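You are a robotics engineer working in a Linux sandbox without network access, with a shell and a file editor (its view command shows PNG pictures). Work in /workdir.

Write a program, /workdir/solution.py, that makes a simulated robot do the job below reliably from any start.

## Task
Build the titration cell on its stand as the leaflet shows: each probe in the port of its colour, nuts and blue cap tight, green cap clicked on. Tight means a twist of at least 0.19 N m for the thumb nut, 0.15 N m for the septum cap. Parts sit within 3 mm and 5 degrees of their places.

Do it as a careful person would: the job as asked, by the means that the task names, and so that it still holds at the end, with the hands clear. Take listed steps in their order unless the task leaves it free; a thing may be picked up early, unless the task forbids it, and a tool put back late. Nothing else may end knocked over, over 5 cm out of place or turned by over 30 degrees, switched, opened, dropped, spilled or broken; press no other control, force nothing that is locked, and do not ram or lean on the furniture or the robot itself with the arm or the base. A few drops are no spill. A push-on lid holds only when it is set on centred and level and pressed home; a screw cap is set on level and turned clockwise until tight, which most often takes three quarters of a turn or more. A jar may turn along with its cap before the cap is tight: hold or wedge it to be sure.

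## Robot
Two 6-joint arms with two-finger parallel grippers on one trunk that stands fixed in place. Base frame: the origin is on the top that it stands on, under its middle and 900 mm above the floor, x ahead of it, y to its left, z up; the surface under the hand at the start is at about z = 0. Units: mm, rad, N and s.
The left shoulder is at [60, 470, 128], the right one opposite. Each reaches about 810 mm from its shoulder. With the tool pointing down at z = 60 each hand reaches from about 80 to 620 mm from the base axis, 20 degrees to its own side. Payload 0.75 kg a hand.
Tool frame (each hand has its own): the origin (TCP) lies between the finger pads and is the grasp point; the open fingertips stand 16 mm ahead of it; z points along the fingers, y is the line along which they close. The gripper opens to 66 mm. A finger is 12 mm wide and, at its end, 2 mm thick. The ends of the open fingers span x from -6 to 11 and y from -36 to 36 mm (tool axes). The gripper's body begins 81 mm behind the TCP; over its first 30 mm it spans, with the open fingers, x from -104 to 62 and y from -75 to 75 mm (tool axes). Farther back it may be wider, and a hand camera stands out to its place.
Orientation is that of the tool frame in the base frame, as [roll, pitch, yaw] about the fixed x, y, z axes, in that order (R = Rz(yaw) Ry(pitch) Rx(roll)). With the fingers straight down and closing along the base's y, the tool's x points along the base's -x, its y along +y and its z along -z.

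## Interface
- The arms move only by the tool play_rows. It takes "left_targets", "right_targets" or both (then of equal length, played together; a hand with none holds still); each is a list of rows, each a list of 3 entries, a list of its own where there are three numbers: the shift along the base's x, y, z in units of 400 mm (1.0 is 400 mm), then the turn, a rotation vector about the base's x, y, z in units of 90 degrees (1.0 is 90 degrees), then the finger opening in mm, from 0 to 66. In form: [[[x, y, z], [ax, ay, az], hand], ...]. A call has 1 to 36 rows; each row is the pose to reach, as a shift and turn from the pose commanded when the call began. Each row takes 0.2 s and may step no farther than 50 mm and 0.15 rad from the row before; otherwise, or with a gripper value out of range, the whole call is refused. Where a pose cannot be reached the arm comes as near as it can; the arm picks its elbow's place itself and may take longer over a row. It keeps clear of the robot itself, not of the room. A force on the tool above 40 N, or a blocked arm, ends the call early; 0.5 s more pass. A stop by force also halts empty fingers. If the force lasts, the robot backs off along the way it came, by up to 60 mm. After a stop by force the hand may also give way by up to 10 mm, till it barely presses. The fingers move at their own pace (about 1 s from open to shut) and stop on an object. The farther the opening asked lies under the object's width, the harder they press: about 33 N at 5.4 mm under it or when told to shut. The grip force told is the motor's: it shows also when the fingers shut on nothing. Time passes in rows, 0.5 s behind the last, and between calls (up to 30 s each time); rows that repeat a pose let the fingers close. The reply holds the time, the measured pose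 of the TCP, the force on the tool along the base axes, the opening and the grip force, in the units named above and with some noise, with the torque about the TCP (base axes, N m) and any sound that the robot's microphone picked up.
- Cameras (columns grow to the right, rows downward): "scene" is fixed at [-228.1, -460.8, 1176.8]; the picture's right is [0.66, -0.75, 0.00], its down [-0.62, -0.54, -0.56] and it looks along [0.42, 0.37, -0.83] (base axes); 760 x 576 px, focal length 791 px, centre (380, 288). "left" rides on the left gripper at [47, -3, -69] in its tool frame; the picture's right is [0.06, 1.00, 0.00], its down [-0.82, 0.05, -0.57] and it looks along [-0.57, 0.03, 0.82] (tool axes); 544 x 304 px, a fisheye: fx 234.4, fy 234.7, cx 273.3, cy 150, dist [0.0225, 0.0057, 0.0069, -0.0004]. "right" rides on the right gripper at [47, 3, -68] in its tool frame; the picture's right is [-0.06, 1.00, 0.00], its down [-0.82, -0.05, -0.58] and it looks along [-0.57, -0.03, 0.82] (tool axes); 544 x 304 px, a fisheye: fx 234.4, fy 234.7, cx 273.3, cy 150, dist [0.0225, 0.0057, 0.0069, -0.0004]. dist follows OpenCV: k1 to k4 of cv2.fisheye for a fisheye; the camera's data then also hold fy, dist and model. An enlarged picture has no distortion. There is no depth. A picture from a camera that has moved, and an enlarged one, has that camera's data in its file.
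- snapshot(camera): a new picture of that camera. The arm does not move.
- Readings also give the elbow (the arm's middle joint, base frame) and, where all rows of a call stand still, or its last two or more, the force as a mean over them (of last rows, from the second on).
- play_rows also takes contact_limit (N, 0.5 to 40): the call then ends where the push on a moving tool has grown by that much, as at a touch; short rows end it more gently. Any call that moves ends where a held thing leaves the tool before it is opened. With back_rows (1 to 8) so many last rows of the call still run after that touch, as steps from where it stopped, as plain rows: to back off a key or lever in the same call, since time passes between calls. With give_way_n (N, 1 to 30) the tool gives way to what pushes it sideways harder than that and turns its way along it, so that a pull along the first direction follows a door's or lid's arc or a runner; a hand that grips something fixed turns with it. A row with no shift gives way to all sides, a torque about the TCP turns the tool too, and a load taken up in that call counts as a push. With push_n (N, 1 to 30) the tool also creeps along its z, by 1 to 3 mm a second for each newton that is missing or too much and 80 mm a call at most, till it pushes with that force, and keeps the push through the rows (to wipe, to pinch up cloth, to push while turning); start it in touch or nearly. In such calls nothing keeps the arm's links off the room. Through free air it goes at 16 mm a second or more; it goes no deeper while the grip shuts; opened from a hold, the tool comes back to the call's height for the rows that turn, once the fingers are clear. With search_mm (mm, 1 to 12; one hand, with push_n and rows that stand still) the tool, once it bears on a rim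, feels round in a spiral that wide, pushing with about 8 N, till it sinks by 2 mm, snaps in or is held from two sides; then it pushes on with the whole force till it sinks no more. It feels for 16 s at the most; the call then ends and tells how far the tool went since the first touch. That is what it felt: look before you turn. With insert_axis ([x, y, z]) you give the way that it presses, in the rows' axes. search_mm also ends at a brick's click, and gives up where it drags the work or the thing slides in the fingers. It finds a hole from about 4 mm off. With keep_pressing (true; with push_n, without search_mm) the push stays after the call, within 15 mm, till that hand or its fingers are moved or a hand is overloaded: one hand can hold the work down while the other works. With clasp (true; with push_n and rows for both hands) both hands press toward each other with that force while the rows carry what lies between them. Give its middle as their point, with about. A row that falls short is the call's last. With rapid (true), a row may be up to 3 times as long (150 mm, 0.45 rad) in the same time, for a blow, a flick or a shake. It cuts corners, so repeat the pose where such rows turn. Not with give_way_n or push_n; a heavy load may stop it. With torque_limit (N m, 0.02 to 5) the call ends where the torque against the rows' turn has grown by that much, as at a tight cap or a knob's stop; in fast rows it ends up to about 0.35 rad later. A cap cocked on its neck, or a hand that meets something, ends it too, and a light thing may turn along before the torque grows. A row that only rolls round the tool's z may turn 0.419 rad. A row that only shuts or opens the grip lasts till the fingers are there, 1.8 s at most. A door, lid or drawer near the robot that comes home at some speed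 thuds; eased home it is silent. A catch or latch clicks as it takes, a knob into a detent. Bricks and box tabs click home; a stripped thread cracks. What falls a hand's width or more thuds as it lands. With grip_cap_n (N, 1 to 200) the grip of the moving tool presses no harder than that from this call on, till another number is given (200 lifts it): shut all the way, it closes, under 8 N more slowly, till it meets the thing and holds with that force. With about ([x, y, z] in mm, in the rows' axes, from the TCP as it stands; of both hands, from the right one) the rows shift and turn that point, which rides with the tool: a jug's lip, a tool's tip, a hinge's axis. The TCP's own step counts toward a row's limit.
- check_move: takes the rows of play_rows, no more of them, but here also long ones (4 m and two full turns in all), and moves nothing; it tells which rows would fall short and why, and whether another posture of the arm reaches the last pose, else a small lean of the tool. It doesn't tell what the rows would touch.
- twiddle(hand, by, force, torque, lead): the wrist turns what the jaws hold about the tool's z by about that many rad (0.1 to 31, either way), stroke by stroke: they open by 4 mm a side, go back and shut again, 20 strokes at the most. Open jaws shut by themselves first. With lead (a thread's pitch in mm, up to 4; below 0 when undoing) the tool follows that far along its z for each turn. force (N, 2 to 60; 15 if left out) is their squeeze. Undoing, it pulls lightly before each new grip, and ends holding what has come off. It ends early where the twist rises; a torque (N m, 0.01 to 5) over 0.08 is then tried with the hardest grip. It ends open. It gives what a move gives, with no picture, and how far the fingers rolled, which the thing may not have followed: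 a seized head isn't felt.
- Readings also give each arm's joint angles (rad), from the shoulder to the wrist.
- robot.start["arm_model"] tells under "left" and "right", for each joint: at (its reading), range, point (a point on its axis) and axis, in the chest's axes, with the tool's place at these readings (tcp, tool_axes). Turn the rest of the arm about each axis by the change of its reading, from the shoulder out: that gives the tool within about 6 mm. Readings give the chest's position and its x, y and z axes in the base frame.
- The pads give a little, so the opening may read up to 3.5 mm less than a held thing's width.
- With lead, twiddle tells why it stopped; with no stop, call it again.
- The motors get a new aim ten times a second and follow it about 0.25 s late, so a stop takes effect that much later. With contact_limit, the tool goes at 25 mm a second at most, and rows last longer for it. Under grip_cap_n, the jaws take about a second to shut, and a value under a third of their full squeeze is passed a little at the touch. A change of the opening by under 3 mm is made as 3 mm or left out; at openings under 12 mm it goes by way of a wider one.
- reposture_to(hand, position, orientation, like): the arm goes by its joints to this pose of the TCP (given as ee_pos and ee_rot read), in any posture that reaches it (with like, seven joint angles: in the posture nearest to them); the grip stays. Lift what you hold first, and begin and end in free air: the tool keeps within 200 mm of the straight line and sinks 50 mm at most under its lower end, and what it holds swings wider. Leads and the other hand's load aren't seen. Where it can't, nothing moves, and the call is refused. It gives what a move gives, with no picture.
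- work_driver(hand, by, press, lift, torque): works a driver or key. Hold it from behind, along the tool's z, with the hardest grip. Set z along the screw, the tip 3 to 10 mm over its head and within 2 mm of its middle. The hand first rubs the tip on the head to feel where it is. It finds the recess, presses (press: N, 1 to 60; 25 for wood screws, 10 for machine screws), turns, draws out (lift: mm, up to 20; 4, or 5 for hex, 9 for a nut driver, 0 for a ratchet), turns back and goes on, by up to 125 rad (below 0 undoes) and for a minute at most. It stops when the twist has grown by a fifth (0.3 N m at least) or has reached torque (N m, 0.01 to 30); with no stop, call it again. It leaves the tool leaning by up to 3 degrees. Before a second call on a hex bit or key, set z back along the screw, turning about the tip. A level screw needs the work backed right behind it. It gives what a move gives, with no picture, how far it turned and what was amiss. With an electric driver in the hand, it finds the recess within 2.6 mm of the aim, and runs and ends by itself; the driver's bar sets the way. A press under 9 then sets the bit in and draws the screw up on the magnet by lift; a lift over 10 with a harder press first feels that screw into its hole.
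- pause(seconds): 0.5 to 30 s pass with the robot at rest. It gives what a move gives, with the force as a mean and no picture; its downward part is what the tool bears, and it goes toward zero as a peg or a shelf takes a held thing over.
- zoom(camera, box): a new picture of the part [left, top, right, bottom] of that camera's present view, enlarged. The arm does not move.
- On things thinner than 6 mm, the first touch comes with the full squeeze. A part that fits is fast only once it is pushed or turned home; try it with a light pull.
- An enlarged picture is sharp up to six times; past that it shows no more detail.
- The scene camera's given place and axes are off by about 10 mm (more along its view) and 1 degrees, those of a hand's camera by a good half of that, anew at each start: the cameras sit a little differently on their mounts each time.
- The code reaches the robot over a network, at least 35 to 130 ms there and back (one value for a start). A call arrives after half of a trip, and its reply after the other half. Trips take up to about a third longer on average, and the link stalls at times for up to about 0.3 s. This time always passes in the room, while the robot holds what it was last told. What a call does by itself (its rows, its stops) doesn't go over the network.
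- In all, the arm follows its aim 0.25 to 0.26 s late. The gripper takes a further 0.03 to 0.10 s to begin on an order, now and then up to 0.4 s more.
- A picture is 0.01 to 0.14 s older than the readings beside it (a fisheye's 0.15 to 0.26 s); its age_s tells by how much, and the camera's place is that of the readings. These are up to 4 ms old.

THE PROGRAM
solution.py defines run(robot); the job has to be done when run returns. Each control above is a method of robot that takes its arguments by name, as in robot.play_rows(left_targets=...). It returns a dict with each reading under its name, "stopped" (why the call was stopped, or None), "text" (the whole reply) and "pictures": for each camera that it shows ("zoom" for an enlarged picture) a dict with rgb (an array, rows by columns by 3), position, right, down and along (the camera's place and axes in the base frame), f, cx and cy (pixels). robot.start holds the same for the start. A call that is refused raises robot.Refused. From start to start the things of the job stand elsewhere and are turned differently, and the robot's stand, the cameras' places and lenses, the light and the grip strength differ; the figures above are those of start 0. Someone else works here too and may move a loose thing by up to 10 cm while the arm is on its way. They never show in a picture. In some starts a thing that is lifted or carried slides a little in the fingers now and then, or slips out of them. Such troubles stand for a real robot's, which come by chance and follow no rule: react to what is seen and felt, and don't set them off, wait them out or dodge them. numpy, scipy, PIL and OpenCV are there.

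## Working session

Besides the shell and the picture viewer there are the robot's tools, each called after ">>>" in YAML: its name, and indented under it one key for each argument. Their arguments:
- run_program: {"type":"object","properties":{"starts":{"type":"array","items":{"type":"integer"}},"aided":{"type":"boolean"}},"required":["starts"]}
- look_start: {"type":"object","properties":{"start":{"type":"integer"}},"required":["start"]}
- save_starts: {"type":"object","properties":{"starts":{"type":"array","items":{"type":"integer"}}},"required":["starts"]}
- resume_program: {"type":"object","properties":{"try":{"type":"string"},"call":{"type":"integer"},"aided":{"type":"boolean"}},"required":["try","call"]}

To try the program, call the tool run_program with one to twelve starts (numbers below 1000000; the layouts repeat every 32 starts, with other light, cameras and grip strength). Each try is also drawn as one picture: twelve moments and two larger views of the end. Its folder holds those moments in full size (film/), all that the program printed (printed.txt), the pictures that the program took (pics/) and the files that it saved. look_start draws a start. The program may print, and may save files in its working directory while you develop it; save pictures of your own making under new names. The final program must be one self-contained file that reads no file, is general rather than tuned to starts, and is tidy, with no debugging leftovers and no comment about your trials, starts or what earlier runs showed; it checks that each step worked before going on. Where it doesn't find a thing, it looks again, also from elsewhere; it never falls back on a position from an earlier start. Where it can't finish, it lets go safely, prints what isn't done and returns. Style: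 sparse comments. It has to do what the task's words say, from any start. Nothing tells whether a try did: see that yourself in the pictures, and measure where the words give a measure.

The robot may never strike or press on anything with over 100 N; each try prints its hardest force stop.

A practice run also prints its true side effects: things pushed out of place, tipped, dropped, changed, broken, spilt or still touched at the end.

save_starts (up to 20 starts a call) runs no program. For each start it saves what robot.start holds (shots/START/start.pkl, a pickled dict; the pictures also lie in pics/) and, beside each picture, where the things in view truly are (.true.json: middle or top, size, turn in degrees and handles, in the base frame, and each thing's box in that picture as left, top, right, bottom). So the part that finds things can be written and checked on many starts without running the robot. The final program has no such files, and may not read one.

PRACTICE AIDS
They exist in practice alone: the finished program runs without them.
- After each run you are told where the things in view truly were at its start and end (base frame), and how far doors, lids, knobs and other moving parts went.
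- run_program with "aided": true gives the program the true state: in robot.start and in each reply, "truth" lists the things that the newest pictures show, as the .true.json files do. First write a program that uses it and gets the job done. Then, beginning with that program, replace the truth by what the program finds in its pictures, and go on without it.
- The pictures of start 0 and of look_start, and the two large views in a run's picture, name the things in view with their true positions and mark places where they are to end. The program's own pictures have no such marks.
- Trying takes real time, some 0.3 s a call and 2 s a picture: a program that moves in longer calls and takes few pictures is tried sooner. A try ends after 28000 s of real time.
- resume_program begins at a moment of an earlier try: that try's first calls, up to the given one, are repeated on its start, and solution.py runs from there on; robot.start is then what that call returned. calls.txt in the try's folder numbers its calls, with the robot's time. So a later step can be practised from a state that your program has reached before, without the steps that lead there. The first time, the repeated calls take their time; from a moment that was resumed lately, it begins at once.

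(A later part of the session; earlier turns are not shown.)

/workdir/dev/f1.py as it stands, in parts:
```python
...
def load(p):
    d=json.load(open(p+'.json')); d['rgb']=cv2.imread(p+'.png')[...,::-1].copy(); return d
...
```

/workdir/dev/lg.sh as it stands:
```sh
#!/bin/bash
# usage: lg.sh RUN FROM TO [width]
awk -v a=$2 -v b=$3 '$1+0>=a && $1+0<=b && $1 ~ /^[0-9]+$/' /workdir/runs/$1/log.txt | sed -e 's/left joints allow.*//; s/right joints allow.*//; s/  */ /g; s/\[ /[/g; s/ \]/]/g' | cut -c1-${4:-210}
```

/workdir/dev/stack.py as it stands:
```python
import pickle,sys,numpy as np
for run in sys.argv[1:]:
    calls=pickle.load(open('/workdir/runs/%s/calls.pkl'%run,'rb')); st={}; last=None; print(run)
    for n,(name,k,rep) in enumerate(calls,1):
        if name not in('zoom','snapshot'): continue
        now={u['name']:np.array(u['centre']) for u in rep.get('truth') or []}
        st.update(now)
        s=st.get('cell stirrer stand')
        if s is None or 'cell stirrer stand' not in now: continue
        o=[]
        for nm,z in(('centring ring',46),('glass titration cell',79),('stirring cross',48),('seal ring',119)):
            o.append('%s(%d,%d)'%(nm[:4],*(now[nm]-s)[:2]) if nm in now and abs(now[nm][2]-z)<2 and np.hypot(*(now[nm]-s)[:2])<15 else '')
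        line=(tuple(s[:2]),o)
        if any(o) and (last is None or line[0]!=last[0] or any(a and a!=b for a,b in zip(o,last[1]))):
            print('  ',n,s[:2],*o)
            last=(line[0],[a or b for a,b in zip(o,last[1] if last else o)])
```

```bash
cd /workdir && dev/lg.sh 032_start3 180 200 200 | grep -v '#'; cat dev/slides.py; python dev/slides.py | tail -40 | cut -c1-200
```

```text
180 . play r 6 t297 p [306.6 -426.1 74.7] F [0.6 0.3 2.9] Mz -0.04 q-0.03 w 21.40 0.20 
181 . play r 1 t298 p [306.6 -426.7 73.8] F [0. 0.5 2.2] Mz -0.04 q-0.03 w 2.20 33.30 
181 PLACE glass [482.69 -396.78 38.59]
182 . play r 7 t300 p [305.8 -427.3 132.3] F [0.4 -0.1 -5.5] Mz -0.01 q-0.03 w 2.20 33.20 
183 glass true [289. -386. 100.] tilt1 z[58.0, 142.0] est-true [-1.7 -1.2 -0.7] inhand [-0. 0.1 -0. -0.4 -0.2 0.5] | stand e [-4.3 -3.9 1.1]
184 . play r 17 t304 p [498.7 -438.6 242.2] F [-9.3 -0.9 -5.8] Mz -0.04 q-0.09 w 2.00 32.60 
185 glass true [484. -395. 210.] tilt1 z[168.0, 252.0] est-true [-0.9 -3.2 -0.1] inhand [-0. 0.1 -0. -0.4 -0.2 0.5] | stand e [-4.3 -3.9 1.1]
186 glass true [484. -395. 210.] tilt1 z[168.0, 252.0] est-true [-4.5 -1. -2.2] inhand [-3.6 -0.8 -0. 3.9 -4.9 -1.7] | stand e [-4.2 -3.9 1.1]
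187 . play r 13 t308 p [504.8 -435.6 161.2] F [0.9 0. 1.2] Mz -0.01 q-0.13 w 2.00 33.10 
188 glass true [487. -396. 126.] tilt3 z[83.0, 170.0] est-true [-4.1 -0.8 -2.2] inhand [-3.5 -0.4 -0. 3.4 -4.8 -1.5] | stand e [-4.2 -3.8 1.1]
189 . play r 4 t309 p [505.9 -436.8 143.3] F [1.2 0.6 1.9] Mz -0.06 q-0.13 w 2.00 33.00 
190 glass true [488. -397. 109.] tilt3 z[65.0, 152.0] est-true [-4.4 -0.8 -3.4] inhand [-3.5 -0.4 -0. 3.4 -4.8 -1.5] | stand e [-4.2 -3.9 1.1]
191 glass true [488. -397. 109.] tilt3 z[65.0, 152.0] est-true [-4.3 -0.7 -3.3] inhand [-3.4 -0.1 -0.1 3. -4.8 -1.5] | stand e [-4.2 -3.9 1.2]
192 . play r 3 t311 p [505.1 -436.4 138.1] F [0.9 0.4 1.8] Mz 0.00 q-0.13 w 2.00 33.00 
193 . play r 5 t312 p [504.9 -436.1 128.3] F [-0.6 -0.2 3.6] Mz -0.03 q-0.13 w 2.00 32.90 
194 . play r 5 t314 p [507.1 -436.9 127.3] F [1.7 -0.6 18.2] Mz 0.00 q-0.14 w 2.20 33.10 
194 entered 9.84
195 . play r 4 t316 p [507. -436.4 127.6] F [0.4 0.5 11.] Mz 0.02 q-0.14 w 2.20 32.70 
195 seated 10.15
196 . play r 2 t316 p [506. -432.9 123.6] F [-1.4 0.2 -3.6] Mz -0.06 q-0.14 w 2.00 32.70 
197 . play r 1 t317 p [506.3 -435.1 123.5] F [1.9 1.3 -1.8] Mz -0.04 q-0.14 w 11.00 0.00 
198 . play r 11 t320 p [506.5 -434.8 243.2] F [-8.1 -1.1 -4.7] Mz 0.00 q-0.16 w 11.00 0.10 
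199 glass true [487. -395. 79.] tilt0 z[38.0, 120.0] est-true [-4.5 -3.2 0.7] | stand e [-4.2 -3.9 1.2]
200 glass true [487. -395. 79.] tilt0 z[38.0, 120.0] est-true [-4.5 -3.2 0.7] | stand e [-4.2 -3.9 1.2]
200 ended [(True, False), (False, False)] [-0.21 -0.27 -69.21 1.49 -0.11 0.31]
200 STEP cross real 453 cpu 23
200 PICK cross right slope 13 [485. -181. 5.]
import re,sys,numpy as np
for run in sys.argv[1:]:
    out=[]; cur=None; n=0
    for l in open('/workdir/runs/%s/log.txt'%run):
        if ' PICK ' in l: cur=None; base=None
        m=re.match(r'\s*(\d+)\s+(.*?) true \[(.*?)\] tilt(\d+) z.*? est-true \[(.*?)\]( inhand \[(.*?)\])?',l)
        if not m: continue
        e=np.array(m[5].split(),float)
        if not m[6]: base=e; cur=None; continue
        h=np.array(m[7].split(),float)
        if cur is None: n+=1; cur=[0,0]
        bad=int(m[4])>5 or (base is not None and np.linalg.norm(e-base)>4.5) or np.linalg.norm(h[:2])>5 or np.linalg.norm(h[3:])>3.5
        if bad and not cur[0]: cur[0]=1; out.append('   %s %s tilt%s d%s inhand%s'%(m[1],m[2],m[4],(e-base).round(1) if base is not None else '',h))
    print(run,n,'carries'); print('\n'.join(out)) if out else 0
```

```bash
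cd /workdir && python dev/slides.py 032_start{0,3,4,14,15,17} | cut -c1-200; python dev/stack.py 032_start{0,3,4,14,17}; dev/lg.sh 032_start4 178 265 200
```

```text
032_start0 20 carries
   76 glass tilt3 d[-0.2  2.4 -4. ] inhand[ 3.1  2.1 -0.3 -4.7  6.4 -3. ]
   100 cross tilt7 d[-0.6  0.2 -0.5] inhand[ 0.2 -0.1  0.   0.7  0.5  0.6]
   254 nut tilt0 d[-1.2  0.8  0.9] inhand[ 0.2 -0.1  0.   0.2  1.1  3.4]
   553 blue cap tilt11 d[0.2 1.8 0.2] inhand[-0.1 -0.6 -0.1  0.1 -0.1  0.6]
032_start3 21 carries
   102 glass tilt2 d[1.2 4.5 0.5] inhand[ 0.1 -0.2 -0.1  0.7  0.2 -0.9]
   186 glass tilt1 d[ 0.2  1.5 -2.2] inhand[-3.6 -0.8 -0.   3.9 -4.9 -1.7]
032_start4 23 carries
   59 centring ring tilt0 d[4.5 0.2 0.5] inhand[ 0.1 -0.2 -0.2 -0.6 -0.3  0.4]
   79 glass tilt1 d[ 7.1 -2.2  0.1] inhand[ 0.1 -0.1  0.  -0.3  0.6  0.3]
   161 glass tilt1 d[-1.7  4.5 -1.1] inhand[-0.  -0.   0.   1.1  0.2  0.1]
   254 cross tilt3 d[-8.8  2.7 -0.8] inhand[ 0.   0.   0.5  0.9  0.9 -5.4]
   407 nut tilt1 d[ 5.  -4.4  0.2] inhand[-0.2  0.5  0.1 -0.1 -0.1 -0.6]
   494 nut tilt1 d[ 6.3 -1.8  0. ] inhand[-0.4 -0.4  0.2  0.7  0.1 -1. ]
   700 blue cap tilt0 d[ 4.7 -0.7 -0.3] inhand[-0.  -0.1 -0.1  0.   1.5 -0.3]
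   810 dosing tip tilt1 d[4.4 1.  0.1] inhand[-0.5  0.3 -0.3  0.2 -0.8  0.7]
   882 electrode tilt1 d[ 4.9 -0.1 -0.4] inhand[ 0.   0.1  0.2  0.5 -0.4  1. ]
032_start14 19 carries
   109 cross tilt7 d[ 0.1 -0.2 -2.8] inhand[ 0.1 -0.  -0.1 -0.4 -0.2  0. ]
   479 septum tilt1 d[5.3 1.7 1. ] inhand[-0.8  0.9 -0.3  0.3  0.   1.2]
   604 dosing tip tilt1 d[-0.7 -0.3  0.3] inhand[ 0.2 -0.3 -0.3  1.   0.1  3.5]
032_start15 5 carries
   78 glass tilt0 d[ 1.3  4.1 -3. ] inhand[ 2.   5.9  0.1 -9.9  2.9 -3.1]
   186 glass tilt0 d[ 3.9 -5.3 -4.4] inhand[-3.5 -0.4  0.7  0.3 -8.2 -3.3]
032_start17 23 carries
   55 centring ring tilt0 d[3.4 2.5 1.6] inhand[ 0.2 -0.2 -0.2 -0.6 -0.4  1.9]
   73 nut tilt1 d[ 4.6 -1.3  1.9] inhand[-0.   0.3 -0.1  0.3  0.3  1.3]
   159 glass tilt1 d[ 6.7 -3.5  1.4] inhand[ 0.9 -0.3 -0.2  0.8 -1.9  2.3]
   184 glass tilt0 d[-6.7 -0.4 -5.8] inhand[ 3.7 -1.  -0.1  2.9  7.1 -5.3]
   636 septum tilt0 d[ 2.9 -3.6 -0.8] inhand[ 0.2  0.2  0.   0.3 -0.1  0.1]
   684 blue cap tilt1 d[ 5.6 -2.4 -1. ] inhand[ 0.3 -0.7 -0.3 -0.2  0.1  1.5]
032_start0
   62 [424. 162.] cent(1,0)   
   90 [424. 162.] cent(1,-1) glas(1,0)  
   141 [424. 162.] cent(0,-1) glas(-1,-2) stir(-1,-3) 
   162 [424. 162.] cent(0,-1) glas(0,-2) stir(-1,-2) seal(0,-1)
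   207 [424. 162.] cent(-1,-1) glas(-1,-2) stir(-1,-3) seal(0,-1)
   242 [422. 161.] cent(0,-1) glas(0,-1) stir(0,-2) seal(0,0)
   325 [422. 162.] cent(0,-1) glas(0,-2) stir(-1,-2) seal(0,0)
   374 [422. 162.] cent(0,-1) glas(-1,-1) stir(-1,-2) seal(0,0)
   409 [422. 162.] cent(0,-1) glas(0,-2) stir(0,-2) seal(0,-1)
   454 [422. 163.] cent(0,-2) glas(0,-2) stir(-1,-3) seal(0,-1)
   483 [422. 163.] cent(0,-2) glas(0,-3) stir(-1,-3) seal(0,-2)
   600 [422. 163.] cent(0,-2) glas(0,-2) stir(-1,-3) seal(0,-2)
032_start3
   174 [ 487. -393.] cent(0,-1)   
   199 [ 487. -393.] cent(0,-2) glas(0,-2)  
   223 [ 487. -393.] cent(0,-2) glas(0,-3) stir(0,-3) 
   244 [ 487. -393.] cent(0,-2) glas(0,-2) stir(-1,-2) seal(-1,-2)
   267 [ 487. -393.] cent(0,-2) glas(-1,-2) stir(-1,-2) seal(-1,-2)
   325 [ 487. -394.] cent(0,-1) glas(-1,-1) stir(-1,-1) seal(-2,-1)
   350 [ 486. -394.] cent(1,-1) glas(0,-1) stir(0,-1) seal(-1,-1)
   387 [ 485. -392.] cent(0,-1) glas(0,-2) stir(0,-2) seal(-1,-2)
032_start4
   144 [ 437. -253.] cent(0,-1)   
   177 [ 437. -253.] cent(-1,-1) glas(-2,-2)  
   292 [ 437. -253.] cent(0,-1) glas(1,-2) stir(1,-2) 
   313 [ 437. -253.] cent(0,-1) glas(0,-1) stir(0,-1) seal(-1,-1)
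   360 [ 436. -254.] cent(1,0) glas(1,0) stir(1,0) seal(0,0)
   480 [ 437. -254.] cent(1,-1) glas(0,-1) stir(0,-1) seal(-1,-1)
   559 [ 435. -254.] cent(1,-1) glas(0,-1) stir(0,-1) seal(-1,-1)
   610 [ 435. -254.] cent(1,0) glas(1,-1) stir(0,-1) seal(-1,-1)
   660 [ 435. -254.] cent(1,0) glas(0,-1) stir(0,0) seal(-1,-1)
032_start14
   72 [321. 176.] cent(0,1)   
   99 [321. 176.] cent(0,0) glas(1,-1)  
   148 [321. 176.] cent(0,-1) glas(-1,-2) stir(-2,-1) 
   172 [321. 176.] cent(0,-1) glas(0,-1) stir(-1,-1) seal(1,-1)
   247 [321. 178.] cent(0,-1) glas(1,-1) stir(-1,-1) seal(2,-1)
   306 [321. 178.] cent(0,-1) glas(0,-1) stir(-1,0) seal(1,-1)
   366 [320. 178.] cent(0,0) glas(0,0) stir(-1,1) seal(1,0)
   389 [320. 179.] cent(0,-1) glas(0,-1) stir(-1,0) seal(1,-1)
   465 [320. 179.] cent(0,-1) glas(0,-1) stir(-1,-1) seal(1,-1)
032_start17
   147 [ 420. -201.] cent(0,0)   
   204 [ 420. -201.] cent(1,0) glas(1,0)  
   249 [ 420. -201.] cent(1,0) glas(1,0) stir(2,0) 
   272 [ 420. -201.] cent(1,0) glas(1,0) stir(1,0) seal(0,0)
   324 [ 421. -199.] cent(1,0) glas(1,-1) stir(1,0) seal(0,-1)
   359 [ 419. -198.] cent(1,0) glas(1,-1) stir(1,0) seal(0,-1)
   510 [ 419. -199.] cent(1,0) glas(1,0) stir(1,0) seal(1,0)
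   603 [ 418. -202.] cent(0,0) glas(0,0) stir(0,0) seal(0,0)
   622 [ 418. -202.] cent(0,0) glas(0,-1) stir(0,0) seal(0,0)
   672 [ 418. -202.] cent(0,0) glas(0,0) stir(0,0) seal(0,0)
   731 [ 418. -202.] cent(0,0) glas(0,-1) stir(0,0) seal(0,-1)
   746 [ 418. -202.] cent(0,0) glas(0,-1) stir(0,0) seal(0,0)
   913 [ 418. -202.] cent(0,0) glas(0,-1) stir(0,0) seal(0,-1)
178 # s f2193 gree97/0 sept100/0 stan55/1
178 glass true [435. -255. 79.] tilt0 z[38.0, 120.0] est-true [2.9 4.5 -0.3] | stand true [1.9 3.7 1.5]
178 ended [(True, False), (False, False)] [0.01 0.17 -129.06 0.03 1.61 -0.94]
178 STEP cross real 419 cpu 21
178 PICK cross left slope 73* [703. 74. 6.]
179 . play r 30 t297 p [173. -677. 315.] F [1.6 -2.2 3.9] Mz -0.02 q0.01 w 10.90 0.00 
180 . play l 27 t303 p [723.2 262.3 137.3] F [-11.1 1.6 -1.7] Mz 0.01 q-0.43 w 22.40 0.10 
181 . play l 13 t306 p [691.9 77.7 71.5] F [-10.2 4.8 0.6] Mz -0.05 q-0.54 w 22.40 0.00 
182 # l f488 fing81/4 cros41/6!(100)
182 cross true [703. 65. 6.] tilt0 z[0.0, 12.0] est-true [-0.5 8.9 -0.3] | stand true [1.9 3.7 1.5]
183 # l f335 fing80/2 seal50/1!(90) nut38/0!(34) cros32/5!(100)
183 cross true [703. 65. 6.] tilt0 z[0.0, 12.0] est-true [-0.5 8.9 -0.3] | stand true [1.9 3.7 1.5]
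184 # l f219 fing80/1 seal38/1!(100) nut47/1!(100) cros28/7!(100)
184 cross true [703. 65. 6.] tilt0 z[0.0, 12.0] est-true [-0.5 8.9 -0.3] | stand true [1.9 3.7 1.5]
185 # s f2423 rack96/0 cros80/0
185 cross true [703. 65. 6.] tilt0 z[0.0, 12.0] est-true [0.1 8.3 0.4] | stand true [1.9 3.7 1.5]
186 . play l 7 t309 p [692.3 81.6 32.3] F [6.6 -2.8 1.2] Mz -0.07 q-0.64 w 22.40 0.00 
187 # l f653 fing87/2 cros58/4
187 cross true [703. 65. 6.] tilt0 z[0.0, 12.0] est-true [2.5 4.8 5.9] | stand true [2. 3.6 1.5]
188 . play l 5 t311 p [696.3 76.4 41.1] F [-10.3 5.8 1.2] Mz 0.03 q-0.63 w 22.40 0.00 
189 . play l 3 t312 p [696.6 74.9 39.2] F [-11.7 5.9 1.] Mz 0.08 q-0.62 w 22.40 0.10 
190 . play l 3 t313 p [697.3 75.5 36.7] F [-1. 0. 3.2] Mz 0.01 q-0.61 w 22.40 0.00 
191 . play l 3 t314 p [696.3 75. 37.5] F [7.7 -4.3 -1.9] Mz 0.04 q-0.62 w 22.40 0.00 
192 . play l 1 t316 p [696.2 75. 37.8] F [8.6 -4.5 -3.] Mz 0.06 q-0.62 w 0.00 22.50 
193 . play l 1 t317 p [696.1 75. 38.] F [7.9 -3.8 -2.7] Mz 0.07 q-0.62 w 22.10 0.10 
193 trouble the fingers missed the cross
193 PICK cross left slope 76* [705. 70. 12.]
194 . play l 7 t319 p [695.1 74. 80.] F [-1.2 -0.5 -2.7] Mz 0.04 q-0.56 w 22.10 0.20 
195 . play l 6 t321 p [694.3 75.5 77.] F [14.2 -7.4 -2.6] Mz -0.08 q-0.66 w 22.10 0.10 
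196 # l f489 fing84/0 cros38/1!(100)
196 cross true [703. 65. 6.] tilt0 z[0.0, 12.0] est-true [2.5 4.8 5.9] | stand true [2. 3.6 1.5]
197 # l f313 fing81/0 seal54/1!(80) nut83/3 cros29/0!(100)
197 cross true [703. 65. 6.] tilt0 z[0.0, 12.0] est-true [3. 3.9 7.3] | stand true [2. 3.5 1.5]
198 # l f219 fing77/0 seal39/0!(93) nut60/3 cros30/0!(100)
198 cross true [703. 65. 6.] tilt0 z[0.0, 12.0] est-true [2.9 4.1 7.1] | stand true [2. 3.5 1.5]
199 # s f2406 rack100/0 cros76/0
199 cross true [703. 65. 6.] tilt0 z[0.0, 12.0] est-true [2.6 4.3 5.8] | stand true [2. 3.5 1.5]
200 . play l 6 t324 p [694.8 78. 50.3] F [-1.4 -0.4 2.5] Mz -0.09 q-0.78 w 22.10 0.10 
201 # l f624 fing85/0 cros43/1!(100)
201 cross true [703. 65. 6.] tilt0 z[0.0, 12.0] est-true [2.6 4.3 5.8] | stand true [2. 3.5 1.5]
202 # l f295 fing79/0 seal93/2 nut83/1 cros41/4!(91)
202 cross true [703. 65. 6.] tilt0 z[0.0, 12.0] est-true [2.6 4.3 5.8] | stand true [2. 3.5 1.5]
203 # l f219 fing77/0 seal58/0 nut75/0 cros42/6!(88)
203 cross true [703. 65. 6.] tilt0 z[0.0, 12.0] est-true [2.6 4.4 5.7] | stand true [2. 3.5 1.5]
204 # s f2406 rack100/0 cros81/0
204 cross true [703. 65. 6.] tilt0 z[0.0, 12.0] est-true [3.1 3.7 7.1] | stand true [2. 3.5 1.5]
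205 . play l 6 t326 p [696. 74.2 37.6] F [-10.7 5.6 1.1] Mz 0.06 q-0.67 w 22.10 0.10 
206 . play l 1 t328 p [696. 73.7 37.2] F [-10.2 4. 2.1] Mz 0.01 q-0.67 w 0.00 26.00 
207 . play l 1 t329 p [696.1 73.7 37.2] F [-7. 4. 2.1] Mz -0.07 q-0.67 w 22.10 0.00 
207 trouble the fingers missed the cross
207 PICK cross left slope 79* [706. 69. 13.]
208 . play l 7 t331 p [696.5 73.4 77.6] F [1.9 -0.8 -4.] Mz 0.02 q-0.59 w 22.10 0.10 
209 . play l 6 t333 p [696.1 77.2 78.8] F [9.8 -4.5 -2.8] Mz -0.03 q-0.74 w 22.10 0.10 
210 # l f489 fing83/0 cros42/1!(100)
210 cross true [703. 65. 6.] tilt0 z[0.0, 12.0] est-true [3.1 3.7 7.1] | stand true [2. 3.5 1.5]
211 # l f305 fing77/0 seal59/0 nut56/0 cros34/0!(100)
211 cross true [703. 65. 6.] tilt0 z[0.0, 12.0] est-true [3.2 3.7 7.] | stand true [2. 3.4 1.5]
212 # l f219 fing76/0 seal40/0!(93) nut64/0 cros27/16!(100)
212 cross true [703. 65. 6.] tilt0 z[0.0, 12.0] est-true [3.2 3.7 7.] | stand true [2. 3.4 1.5]
213 # s f2406 rack100/0 cros80/0
213 cross true [703. 65. 6.] tilt0 z[0.0, 12.0] est-true [2.9 4. 6.5] | stand true [2. 3.4 1.5]
214 . play l 6 t336 p [697.3 76.8 53.9] F [1.1 -0.3 1.6] Mz -0.09 q-0.81 w 22.10 0.10 
215 # l f600 fing87/0 cros37/5!(89)
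215 cross true [703. 65. 6.] tilt0 z[0.0, 12.0] est-true [2.9 3.9 6.5] | stand true [2. 3.4 1.5]
216 # l f288 fing80/0 seal96/1 nut77/4 cros61/8
216 cross true [703. 65. 6.] tilt0 z[0.0, 12.0] est-true [9.8 -0.6 16.8] | stand true [2. 3.4 1.5]
217 . play l 8 t339 p [701.6 74.1 119.5] F [-3.2 0.9 0.7] Mz -0.05 q-0.59 w 22.10 0.10 stopped in row 8 (left hand): the force on the tool passed its limit at 40 N (the readings are from after the sto
217 trouble stopped in row 8 (left hand): the force on the tool passed its limit at 40 N (the readings are from after the stop); the commanded pose is now the measured one
217 PICK cross left slope 114* [713. 64. 23.]
218 . play l 3 t340 p [699.1 74.7 105.7] F [14.7 -7.3 -1.3] Mz -0.04 q-0.64 w 22.10 0.10 stops so far: 1, the hardest at 40 N
219 . play l 6 t342 p [700. 67.4 90.8] F [13.5 -6.8 -2.4] Mz 0.00 q-0.71 w 22.10 0.10 stops so far: 1, the hardest at 40 N
220 # l f474 fing84/0 seal69/1 cros16/0!(100)
220 cross true [703. 65. 6.] tilt0 z[0.0, 12.0] est-true [9.7 -0.5 16.7] | stand true [2. 3.4 1.5]
221 # l f315 fing82/0 seal56/1 nut90/1 cros25/5!(100)
221 cross true [703. 65. 6.] tilt0 z[0.0, 12.0] est-true [9.8 -0.4 16.8] | stand true [2.1 3.4 1.5]
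222 # l f219 fing81/0 head89/0 seal37/0!(91) nut81/0 cros20/3!(100)
222 cross true [703. 65. 6.] tilt0 z[0.0, 12.0] est-true [9.8 -0.5 16.9] | stand true [2.1 3.4 1.5]
223 # s f2325 rack100/0 cros42/1!(100)
223 cross true [703. 65. 6.] tilt0 z[0.0, 12.0] est-true [9.8 -0.5 16.9] | stand true [2.1 3.4 1.5]
223 FIND cross
224 # s f2113 rack100/0
225 . play l 22 t348 p [410.2 195.2 342.1] F [5.6 -3.2 3.2] Mz 0.01 q0.17 w 22.10 0.00 stops so far: 1, the hardest at 40 N
226 # l f260 fing97/0 rack100/1 head87/0 elec90/1 drai100/2 dosi100/0 seal100/4 dryi78/0 gree98/0 nut98/0 nut89/0 sept100/1 stan61/0 glas32/2!(71)
227 . play l 13 t352 p [533.5 428.5 352.2] F [-0.7 0.3 -0.4] Mz -0.03 q-0.74 w 22.10 0.10 stops so far: 1, the hardest at 40 N
228 # l f260 fing97/0 rack100/0 nut86/0
229 . play l 18 t357 p [321.1 250.1 323.] F [5.1 -4. 4.4] Mz 0.00 q0.85 w 22.10 0.10 stops so far: 1, the hardest at 40 N
230 # l f260 fing98/0 rack100/1 elec100/0 drai100/2 dosi100/0 dryi78/0 blue69/1 gree100/1 nut100/0 nut95/0 sept98/0
231 . play l 18 t362 p [230.4 200.2 328.4] F [2.8 -4.4 3.1] Mz -0.03 q-0.61 w 22.10 0.00 stops so far: 1, the hardest at 40 N
232 . play l 12 t365 p [177.8 187.6 329.7] F [2.5 -4.6 4.1] Mz 0.01 q-1.45 w 22.10 0.10 stops so far: 1, the hardest at 40 N
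233 # l f260 fing91/0 rack100/1 dryi91/4 blue67/0 gree87/0 sept99/0
234 . play l 25 t371 p [352.3 504.6 300.1] F [0.5 -0.9 1.3] Mz -0.08 q-1.22 w 22.10 0.10 stops so far: 1, the hardest at 40 N
235 # l f260 fing95/0 rack100/2 elec97/5 drai100/0 dosi100/2 dryi71/1 nut100/1
236 . play l 22 t377 p [229.5 666.5 312.1] F [3.1 3.3 4.9] Mz -0.02 q-0.19 w 22.10 0.10 stops so far: 1, the hardest at 40 N
237 . play l 7 t379 p [189.8 684.4 315.1] F [2.2 3.3 3.1] Mz 0.00 q0.03 w 22.10 0.10 stops so far: 1, the hardest at 40 N
238 # s f1203 rack100/0 elec76/0 drai100/0 dosi100/0 dryi81/0 blue100/0 gree93/0 nut100/0 sept100/0 stan62/0
239 # s f1203 rack100/0 elec79/0 drai100/0 dosi100/0 dryi81/0 blue100/0 nut100/0 nut100/0 sept100/0
239 found cross [701.81 73.19 5.74] true [703. 65. 6.] tilt0 z[0.0, 12.0] est-true [-1.2 8.2 -0.3]
239 trouble the cross was not where it had been
239 PICK cross left slope 73* [702. 73. 6.]
240 . play l 27 t387 p [722.5 261.6 139.6] F [-10.8 2.5 0.] Mz 0.00 q-0.45 w 22.10 0.20 stops so far: 1, the hardest at 40 N
241 . play l 13 t390 p [693.1 77.3 77.5] F [-4.8 2.6 0.8] Mz -0.03 q-0.54 w 22.10 0.00 stops so far: 1, the hardest at 40 N
242 # l f489 fing80/0 cros61/2
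242 cross true [703. 65. 6.] tilt0 z[0.0, 12.0] est-true [-1.2 8.3 -0.3] | stand true [1.9 3.3 1.5]
243 . play l 7 t392 p [691.5 80.1 37.2] F [-5.4 1.5 0.] Mz 0.03 q-0.58 w 22.10 0.10 stops so far: 1, the hardest at 40 N
244 # l f655 fing91/0 cros43/5!(86)
244 cross true [703. 65. 6.] tilt0 z[0.0, 12.0] est-true [-1.2 8.3 -0.3] | stand true [1.9 3.3 1.5]
245 # l f303 fing89/0 seal99/0 nut77/0 cros28/13!(86)
245 cross true [703. 65. 6.] tilt0 z[0.0, 12.0] est-true [-1.2 8.3 -0.3] | stand true [2. 3.3 1.5]
246 # l f219 fing89/0 seal77/1 nut58/6 cros53/17!(58)
246 cross true [703. 65. 6.] tilt0 z[0.0, 12.0] est-true [-1.2 8.4 -0.3] | stand true [2. 3.3 1.5]
247 # s f2423 rack100/0 cros81/0
247 cross true [703. 65. 6.] tilt0 z[0.0, 12.0] est-true [0.1 7.6 0.6] | stand true [2. 3.3 1.5]
248 . play l 6 t395 p [694.9 80.2 31.1] F [13.1 -7.8 -3.2] Mz -0.08 q-0.64 w 22.10 0.00 stops so far: 1, the hardest at 40 N
249 . play l 3 t396 p [694.4 79.8 29.9] F [0.3 0. 2.2] Mz -0.07 q-0.65 w 22.10 0.00 stops so far: 1, the hardest at 40 N
250 . play l 3 t397 p [693.9 80.5 24.8] F [5.1 -1.7 3.1] Mz -0.11 q-0.65 w 22.10 0.60 stops so far: 1, the hardest at 40 N
251 . play l 3 t398 p [693.6 79.6 31.2] F [-0.6 1. -3.4] Mz 0.05 q-0.65 w 22.10 0.10 stops so far: 1, the hardest at 40 N
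252 . play l 1 t400 p [693.4 79.2 33.2] F [-0.5 -0.1 0.1] Mz 0.01 q-0.65 w 9.00 32.70 stops so far: 1, the hardest at 40 N
252 PLACE cross [372. -112. 0.]
253 . play l 7 t402 p [693.2 79.2 71.7] F [3.9 -2. -4.3] Mz 0.07 q-0.59 w 9.00 32.80 stops so far: 1, the hardest at 40 N
254 # s f601 rack100/0 head97/0 elec65/0 drai100/0 dosi100/0 seal99/0 dryi76/0 blue100/1 gree90/0 nut100/0 sept100/0 stan60/0
254 cross true [712. 63. 45.] tilt3 z[38.0, 53.0] est-true [-8.7 10.3 -0.2] inhand [0. 0. 0.5 0.9 0.9 -5.4] | stand true [2. 3.3 1.5]
255 . play l 19 t406 p [373.4 -103.4 72.7] F [5.5 -8.7 -1.9] Mz -0.02 q-1.33 w 9.00 32.90 stops so far: 1, the hardest at 40 N
256 # l f382 stan78/1
256 cross true [373. -124. 50.] tilt4 z[42.0, 57.0] est-true [-3.4 9.3 -0.6] inhand [0. 0.1 0.5 0.9 1. -5.6] | stand true [2. 3.2 1.5]
257 . play l 8 t409 p [376.5 -99.5 39.4] F [0.6 -1.7 3.1] Mz -0.14 q-1.41 w 9.00 32.80 stops so far: 1, the hardest at 40 N
258 # s f3269 sept100/0 stan63/3
258 cross true [376. -121. 17.] tilt4 z[9.0, 25.0] est-true [-2.8 10.4 -0.7] inhand [0. 0.1 0.5 0.9 1. -5.6] | stand true [2. 3.3 1.5]
259 # l f368 gree97/2 stan66/6!(9)
259 cross true [376. -121. 17.] tilt4 z[9.0, 25.0] est-true [-3.6 9.6 -0.6] inhand [0. 0.1 0.4 1. 0.9 -5.6] | stand true [2. 3.2 1.5]
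260 . play l 5 t411 p [376.2 -100.2 31.9] F [0.8 1.1 2.4] Mz -0.11 q-1.42 w 9.00 33.30 stops so far: 1, the hardest at 40 N
261 . play l 3 t412 p [376.2 -100.6 31.7] F [3.9 -4.6 -3.] Mz 0.09 q-1.43 w 9.00 32.70 stops so far: 1, the hardest at 40 N
262 . play l 3 t413 p [376.8 -100.6 29.4] F [-0.6 0.9 3.] Mz -0.09 q-1.43 w 9.00 33.40 stops so far: 1, the hardest at 40 N
262 seated 0.55
263 . play l 2 t414 p [376.6 -100.8 29.7] F [1.5 -1.9 -1.1] Mz 0.02 q-1.43 w 9.00 32.60 stops so far: 1, the hardest at 40 N
264 . play l 1 t416 p [377.4 -101. 30.2] F [3.4 -5.1 -1.3] Mz -0.10 q-1.43 w 17.90 0.10 stops so far: 1, the hardest at 40 N
264 PICK cross right slope 13 [373. -112. 6.]
265 . play l 8 t418 p [377.2 -101.7 73.5] F [1.1 -1.2 -3.] Mz 0.13 q-1.28 w 17.90 0.10 stops so far: 1, the hardest at 40 N
```

```bash
cd /workdir && python mont.py tmp/m.png 3 0.9 runs/032_start4/ov/{182,187,216,242,244,247}.jpg; python - <<'EOF'
import pickle,numpy as np
np.set_printoptions(suppress=True,precision=2,linewidth=200)
c=pickle.load(open('/workdir/runs/032_start4/calls.pkl','rb'))
for n in (214,217):
    name,k,r=c[n-1]
    for row in k['left_targets']: print(np.array(row[0])*400,np.array(row[1])*90)
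    print(r['left_joint angles'],r['text'][-300:])
EOF
cat src/25_robot.py | sed -n 1,130p
```

```text
[ -1.32  -1.39 -38.17] [0.67 1.61 0.02]
[ -1.49  -1.78 -48.35] [0.51 1.59 0.16]
[ -1.56  -1.92 -52.08] [0.46 1.58 0.21]
[ -1.56  -1.92 -52.08] [0.46 1.58 0.21]
[ -1.56  -1.92 -52.08] [0.46 1.58 0.21]
[ -1.56  -1.92 -52.08] [0.46 1.58 0.21]
[0.499, 1.044, 0.0, 0.768, 0.599, 0.365, -0.812] dth: 10.9
right_grasp_force: 0.1
right_joint angles: [-1.052, -0.349, 0.0, 1.637, -0.024, 1.894, 0.014]
right_elbow: [37.1, -429.8, 430.1]
left joints allow a turn about the tool's z of: [2.269, -3.84]
chest position: [-0.1, 0.1, 128.0]
chest axes: [[1.0, 0.0, 0.0], [0.0, 1.0, 0.0], [0.0, 0.0, 1.0]]
[ 5.81 -1.13  5.48] [ 0.6   2.03 -1.14]
[ 7.99 -3.04  3.81] [ 1.37  4.35 -2.21]
[ 8.24 -3.62  2.15] [ 1.93  6.07 -2.95]
[-5.61 10.39 15.36] [ 2.62  6.01 -1.74]
[ 5.16 -0.73 -0.24] [ 2.69  7.81 -3.24]
[ 5.16 -0.73 -0.24] [ 2.69  7.81 -3.24]
[ 5.16 -0.73 -0.24] [ 2.69  7.81 -3.24]
[ 5.16 -0.73 -0.24] [ 2.69  7.81 -3.24]
[0.48, 1.119, 0.0, 0.37, 0.421, 0.74, -0.593] 665]
chest position: [-0.1, 0.1, 128.0]
chest axes: [[1.0, 0.0, 0.0], [0.0, 1.0, 0.0], [0.0, 0.0, 1.0]]
stops so far: 1, the hardest at 40 N
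stopped in row 8 (left hand): the force on the tool passed its limit at 40 N (the readings are from after the stop); the commanded pose is now the measured one
# ---------------------------------------------------------------- the robot's build

SIDES = {"left": 1, "right": -1}
SIGNS = {"left": np.array([-1, 1, 1, -1, 1, -1]), "right": np.ones(6)}
AXES = np.array([EZ, EY, EY, EZ, EY, EZ])
LINKS = np.array([(0, 0, 0), (0, 0, 0), (59.55, 0, 300), (0, 0, 200), (0, 0, 100), (0, 0, 199.8)])
# The joints' range for the left arm. The robot's body limits the waist; a straight wrist is singular.
LOWEST = np.array([-1.335, -1.7, .4, -2.5, .2, -2.95])
HIGHEST = np.array([1.13, 1.19, 3.0, 2.5, 2.1, 2.95])
SPARE = np.array([.025, .1, .2, .1, .14, .15])
DOWN = np.diag([-1.0, 1, -1, 1])
TIP = 16.0


def shoulder(side):
    return np.array([60.0, 470.0 * SIDES[side], 128.0])


def chain(side, q):
    frames, T = [], pose(shoulder(side))
    for link, axis, angle in zip(LINKS, AXES, q):
        T = T @ pose(link, axis * angle)
        frames.append(T)
    return np.array(frames)


def joint_twists(frames, about=np.zeros(3)):
    axes = (frames[:, :3, :3] @ AXES[:, :, None])[..., 0]
    return np.vstack([axes.T, cross(axes, about - frames[:, :3, 3]).T])


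def gravity_load(frames):
    """The torque (N m) that the arm's own weight puts on each joint."""
    load = np.zeros(6)
    for link, at, newtons in ((1, (20, 0, 200), 8), (2, (0, 0, 150), 6), (5, (-8, 0, -130), 9)):
        load[:link + 1] -= joint_twists(frames, carry(frames[link], at))[5, :link + 1] * newtons / 1000
    return load


def solve_joints(side, T):
    """Joint angles with the elbow up, or None out of reach."""
    x, y, z = carry(T, [0, 0, -LINKS[5, 2]]) - shoulder(side)
    upper, fore, crook = norm(LINKS[2]), 300.0, np.arctan2(LINKS[2, 0], LINKS[2, 2])
    bend = (x * x + y * y + z * z - upper ** 2 - fore ** 2) / (2 * upper * fore)
    if abs(bend) >= 1:
        return None
    bend, waist = np.arccos(bend), np.arctan2(y, x)
    lean = np.arctan2(np.hypot(x, y), z) - np.arctan2(fore * np.sin(bend), upper + fore * np.cos(bend))
    R = (rot(EZ * waist) @ rot(EY * (lean + bend)))[:3, :3].T @ T[:3, :3]
    twist, pitch = np.arctan2(R[1, 2], R[0, 2]), np.arccos(np.clip(R[2, 2], -1, 1))
    roll = yaw_of((rot(EZ * twist) @ rot(EY * pitch))[:3, :3].T @ R)
    return np.array([waist, lean - crook, bend + crook, twist, pitch, roll])


def pose_miss(T, goal):
    """Turn and shift from T to goal, in the base's axes."""
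    return np.concatenate([log(goal @ inv(T))[:3], goal[:3, 3] - T[:3, 3]])


def follow(side, q, goal, part=np.eye(4), any_yaw=False):
    """Joint angles near q that bring part, a pose in the tool frame, to goal."""
    scale = np.array([200, 200, 0 if any_yaw else 200, 1, 1, 1])
    for _ in range(3):
        frames = chain(side, q)
        T = frames[-1] @ part
        miss = pose_miss(T, goal)
        if any_yaw:
            miss[:3] = swing(T[:3, 2], goal[:3, 2])
        J = joint_twists(frames, T[:3, 3]) * scale[:, None]
        q = q + np.linalg.solve(J.T @ J + np.eye(6) * 9, J.T @ (miss * scale))
    return q


def reach(side, place):
    return norm((place - shoulder(side))[..., :2], axis=-1)


def joint_travel(a, b):
    """About how far (mm) any part of the arm goes between two postures."""
    turn = b - a
    return norm(turn * (550, 450, 330, 200, 150, 110))


def posture(side, radius, bearing, z, tilt=0.0, roll=0.0):
    """Joint angles for a tool that leans outward from the shoulder by tilt."""
    place = shoulder(side) * (1, 1, 0) + polar(radius, bearing, z)
    return solve_joints(side, pose(place, EZ * bearing) @ rot(-EY * tilt) @ DOWN @ rot(EZ * roll))


def finger(width, side, back=-30):
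    """A finger from its tip back to z = back."""
    tip = np.array([(x, y, TIP) for x in (-1.5, 8.6) for y in (-.12, 1.08)])
    root = np.array([(x, y, -30) for x in (-18.2, 18.4) for y in (4.6, 19.8)])
    corners = np.vstack([tip, tip + (root - tip) * (TIP - back) / (TIP + 30)])
    return (corners + EY * width / 2) * (1, side, 1)


def fingertips(width):
    return Shape([Solid(finger(width, side), BLACK) for side in (1, -1)], trim=lambda p: p[:, 2] > -22)


@cache
def finger_shapes(width):
    roots = [block((-22, 22), side * (width / 2 + np.array([7, 27])), (-76, -50)) for side in (1, -1)]
    return Shape([Solid(finger(width, side, -52)) for side in (1, -1)] + roots)


def strut(a, b, radius):
    a, b = np.array(a, float), np.array(b, float)
    ends = np.vstack([circle(radius, z, n=8) for z in (0, norm(b - a))])
    return Solid(carry(pose(a, swing(EZ, b - a)), ends))


def slab(outline, half):
    return Solid([(x, y, z) for x, z in outline for y in (-half, half)])


# The fingers' rail, the wrist, the motor with the box behind it, and the fisheye on its stalk.
HAND = Shape([slab([(-18, -75), (18, -75), (24, -97), (-28, -97)], 75), drum(41, -205, -131, 1),
              slab([(30, -96), (-38, -84), (-105, -93), (-115, -117), (-75, -135), (12, -131)], 23),
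              slab([(17, -82), (17, -89), (50, -92), (62, -82), (52, -71)], 12)])
FOREARM = Shape([block((-28, 28), (-48, 48), (-30, 70)), block((-25, 25), (-34, 34), (70, 315))])
UPPER_ARM = Shape([block((-30, 30), (-55, 55), (-25, 60)), block((-20, 20), (-25, 25), (60, 270)),
                   block((-20, 85), (-42, 42), (270, 325))])
FOOT = Shape([lathe([(112, 0), (112, 22), (72, 45), (66, 180)], at=(8, 0)),
              block((-205, -60), (-48, 48), (0, 45))])
MAST = Shape([drum(48, 0, 75, 1, at=(8, 0)), strut((8, 0, 60), (-153, 5, 568), 26),
              strut((-153, 5, 568), (-105, 10, 690), 45), block((-160, -40), (-85, 95), (650, 740))])
```

View /workdir/tmp/m.png

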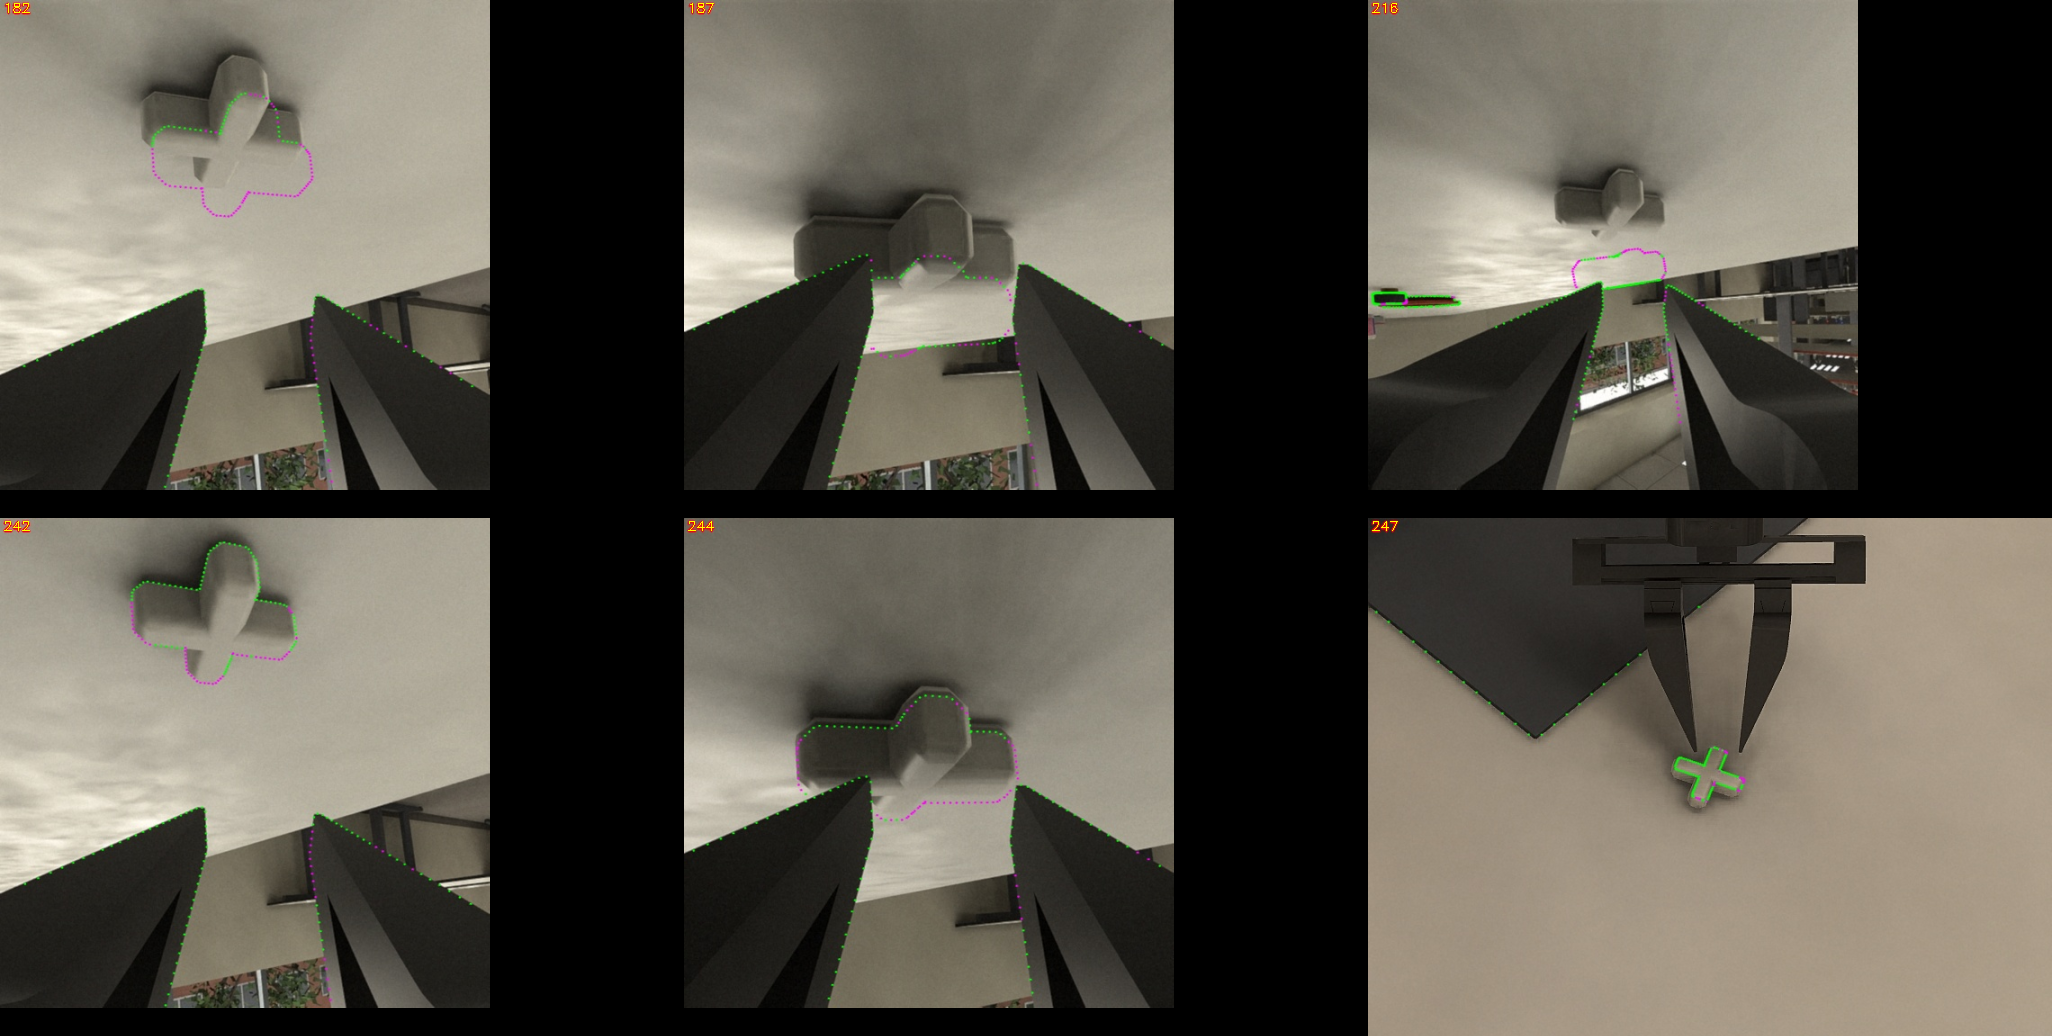

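```bash
cd /workdir && dev/lg.sh 032_start17 865 892 220 | grep -v '#'; echo; dev/lg.sh 032_start17 589 602 220
```

```text
865 drying tube true [393. -185. 166.] tilt0 z[126.0, 206.0] est-true [2.1 2.4 0.2] | stand true [2. 1.7 1.5]
865 ended [(True, False), (True, False)] [0.1 -0.13 60.74 -0.28 0.24 0.01]
865 STEP green cap real 2522 cpu 47
865 PICK green cap left slope 24 [313. 329. 9.]
866 . play r 33 t1470 p [181.5 -676.5 313.6] F [2.1 -2.1 0.6] Mz -0.02 q-0.02 w 32.50 0.10 
867 . play r 3 t1472 p [176.4 -676.7 314.3] F [1.7 -3.2 3.1] Mz -0.02 q-0.02 w 32.50 0.10 
868 . play l 36 t1480 p [318.1 324.6 89.7] F [1.3 -0.4 0.8] Mz 0.06 q2.75 w 43.00 0.00 
869 green cap true [315. 326. 10.] tilt0 z[0.0, 19.0] est-true [-1.8 3. -0.8] | stand true [2. 1.7 1.5]
870 . play l 6 t1482 p [317.3 323.1 45.2] F [1. 0. 2.7] Mz -0.02 q2.78 w 43.00 0.10 
871 green cap true [315. 326. 10.] tilt0 z[0.0, 19.0] est-true [-1.8 3. -0.7] | stand true [2. 1.7 1.5]
872 . play l 5 t1483 p [316.2 323.6 20.7] F [-0.6 -0.2 2.3] Mz 0.03 q2.79 w 43.00 0.10 
873 . play l 1 t1484 p [316.5 323.3 20.4] F [1.3 -1.9 5.9] Mz 0.04 q2.79 w 24.10 20.80 
873 PLACE green cap [452. -32. 4.]
874 . play l 7 t1486 p [316.9 322.8 90.1] F [-0.1 -0.3 -3.6] Mz 0.01 q2.75 w 24.10 20.60 
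875 green cap true [314. 325. 79.] tilt0 z[70.0, 89.0] est-true [-0.6 2.7 -0.1] inhand [0.5 0.5 -0.3 0.4 -0.2 -0.4] | stand true [2. 1.7 1.5]
876 . play l 19 t1491 p [407.4 153.2 123.2] F [-5.1 4.6 -1.] Mz -0.02 q1.13 w 24.10 21.50 
877 . play l 27 t1497 p [449.6 -37.6 96.6] F [-7.5 8. -0.1] Mz -0.02 q-0.50 w 24.10 21.00 
878 green cap true [451. -36. 88.] tilt1 z[78.0, 97.0] est-true [1. 3. -0.1] inhand [-0.1 0.4 -0.2 -0.3 0.6 0.3] | stand true [2. 1.6 1.5]
879 . play l 9 t1500 p [450.2 -36.4 49.7] F [1.5 -1.1 2.8] Mz -0.05 q-0.59 w 24.10 21.00 
880 green cap true [452. -36. 41.] tilt0 z[31.0, 50.0] est-true [1.5 3.9 0.] inhand [-0.1 0. -0.2 -0.3 0.5 0.4] | stand true [2. 1.6 1.5]
881 . play l 4 t1501 p [449.5 -37.1 30.9] F [0.7 -1.2 1.4] Mz -0.04 q-0.61 w 24.10 21.30 
882 green cap true [451. -36. 22.] tilt0 z[12.0, 32.0] est-true [1.2 3.2 0.5] inhand [-0.1 0. -0.2 -0.3 0.5 0.4] | stand true [2. 1.6 1.5]
883 green cap true [451. -36. 22.] tilt0 z[12.0, 32.0] est-true [1.5 3. 0.4] inhand [-0.2 0. -0.2 -0.3 0.5 0.3] | stand true [2. 1.6 1.5]
884 . play l 3 t1502 p [449.5 -35.9 24.6] F [5.5 -6.5 0.4] Mz -0.05 q-0.63 w 24.10 21.10 
885 . play l 4 t1504 p [449.7 -36.5 22.3] F [0.1 2. 4.8] Mz 0.02 q-0.63 w 24.10 20.40 
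885 entered 0.81
886 . play l 11 t1507 p [448.3 -35.4 20.2] F [0. -1.5 1.6] Mz -0.03 q-0.61 w 24.10 21.00 stopped in row 11 (left hand): the force on the tool passed its limit at 40 N (the readings are from after the stop); the commanded
886 trouble stopped in row 11 (left hand): the force on the tool passed its limit at 40 N (the readings are from after the stop); the commanded pose is now the measured one
886 seated -1.77
887 . play l 2 t1508 p [448.3 -35.4 20.2] F [1.9 -1.6 2.3] Mz -0.01 q-0.61 w 24.10 21.10 stops so far: 1, the hardest at 40 N
888 . play l 1 t1509 p [450.4 -34.3 20.6] F [0.7 -1.4 1.4] Mz -0.01 q-0.61 w 33.10 0.00 stops so far: 1, the hardest at 40 N
888 PICK green cap right slope 12 [452. -30. 13.]
889 . play l 8 t1511 p [449.5 -33.4 91.] F [2.4 -1.5 -2.8] Mz 0.01 q-0.58 w 33.10 0.10 stops so far: 1, the hardest at 40 N
890 . play l 26 t1517 p [383.5 648.4 289.6] F [5.7 3. 2.9] Mz -0.03 q-0.17 w 33.10 0.00 stops so far: 1, the hardest at 40 N
891 . play l 17 t1521 p [182. 683.1 314.3] F [1.9 3.5 2.9] Mz 0.03 q-0.01 w 33.10 0.20 stops so far: 1, the hardest at 40 N
892 . play r 32 t1528 p [559.3 -261.5 200.8] F [-4.9 -1.2 -0.5] Mz 0.03 q-0.36 w 42.60 0.00 stops so far: 1, the hardest at 40 N

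589 # r f219 fing100/0 head90/0 nut90/1 nut76/0 nut73/1 stan66/0
589 nut true [406. -134. 148.] tilt0 z[139.0, 156.0] est-true [1.3 2. -0.8] | stand true [2.5 2. 1.5]
589 TURN nut 2.50
589 PICK nut right slope 0 [484. -217. 147.]
590 . play r 7 t999 p [484.8 -220.3 192.4] F [-6.6 -4.5 -3.] Mz 0.02 q0.01 w 44.40 0.10 
591 # r f439 fing100/0 head100/0 nut86/1 stan53/1!(8)
591 nut true [482. -219. 147.] tilt0 z[139.0, 156.0] est-true [2.4 2.3 0.1] | stand true [2.5 2.1 1.5]
592 . play r 3 t1000 p [482.9 -220.4 180.5] F [8.3 4.1 2.] Mz 0.04 q0.02 w 44.40 0.10 
593 # r f444 fing100/0 head100/5 nut89/2 stan71/0!(6)
593 nut true [482. -219. 147.] tilt0 z[139.0, 156.0] est-true [2.4 2.3 0.1] | stand true [2.5 2.1 1.5]
594 . play r 5 t1002 p [482.6 -220.1 160.1] F [2.7 2.3 0.2] Mz -0.02 q0.02 w 44.40 0.00 
595 . play r 3 t1003 p [482.1 -219.9 156.8] F [-0.9 -0.2 1.6] Mz 0.00 q0.04 w 44.40 0.00 
596 . play r 7 t1005 p [484.1 -218.5 154.3] F [5.5 4. 0.8] Mz -0.16 q-2.68 w 45.10 1.80 
597 . play r 1 t1006 p [489.6 -226.1 153.6] F [5.1 0.1 -0.4] Mz -0.06 q-2.69 w 19.80 20.70 
598 . play r 1 t1007 p [482.1 -219.4 151.6] F [-1.8 -1.3 -0.6] Mz 0.04 q-2.70 w 44.90 0.10 
598 trouble the fingers found nothing to turn
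599 . play r 1 t1008 p [482.1 -219.4 151.6] F [-2.4 -1.2 -0.9] Mz 0.00 q-2.70 w 44.90 0.00 
600 . play r 5 t1010 p [481.8 -219.5 194.4] F [-7.8 -4.7 -3.9] Mz -0.04 q-2.70 w 44.90 0.00 
600 TURN nut 2.50
600 PICK nut right slope 0 [484. -217. 147.]
601 . play r 17 t1014 p [481.6 -220.2 193.1] F [1.4 0.1 -2.] Mz 0.02 q-1.02 w 44.90 0.00 
602 . play r 12 t1017 p [482.5 -220.9 194.4] F [2. 1.9 -1.2] Mz 0.01 q0.03 w 44.90 0.10 
```

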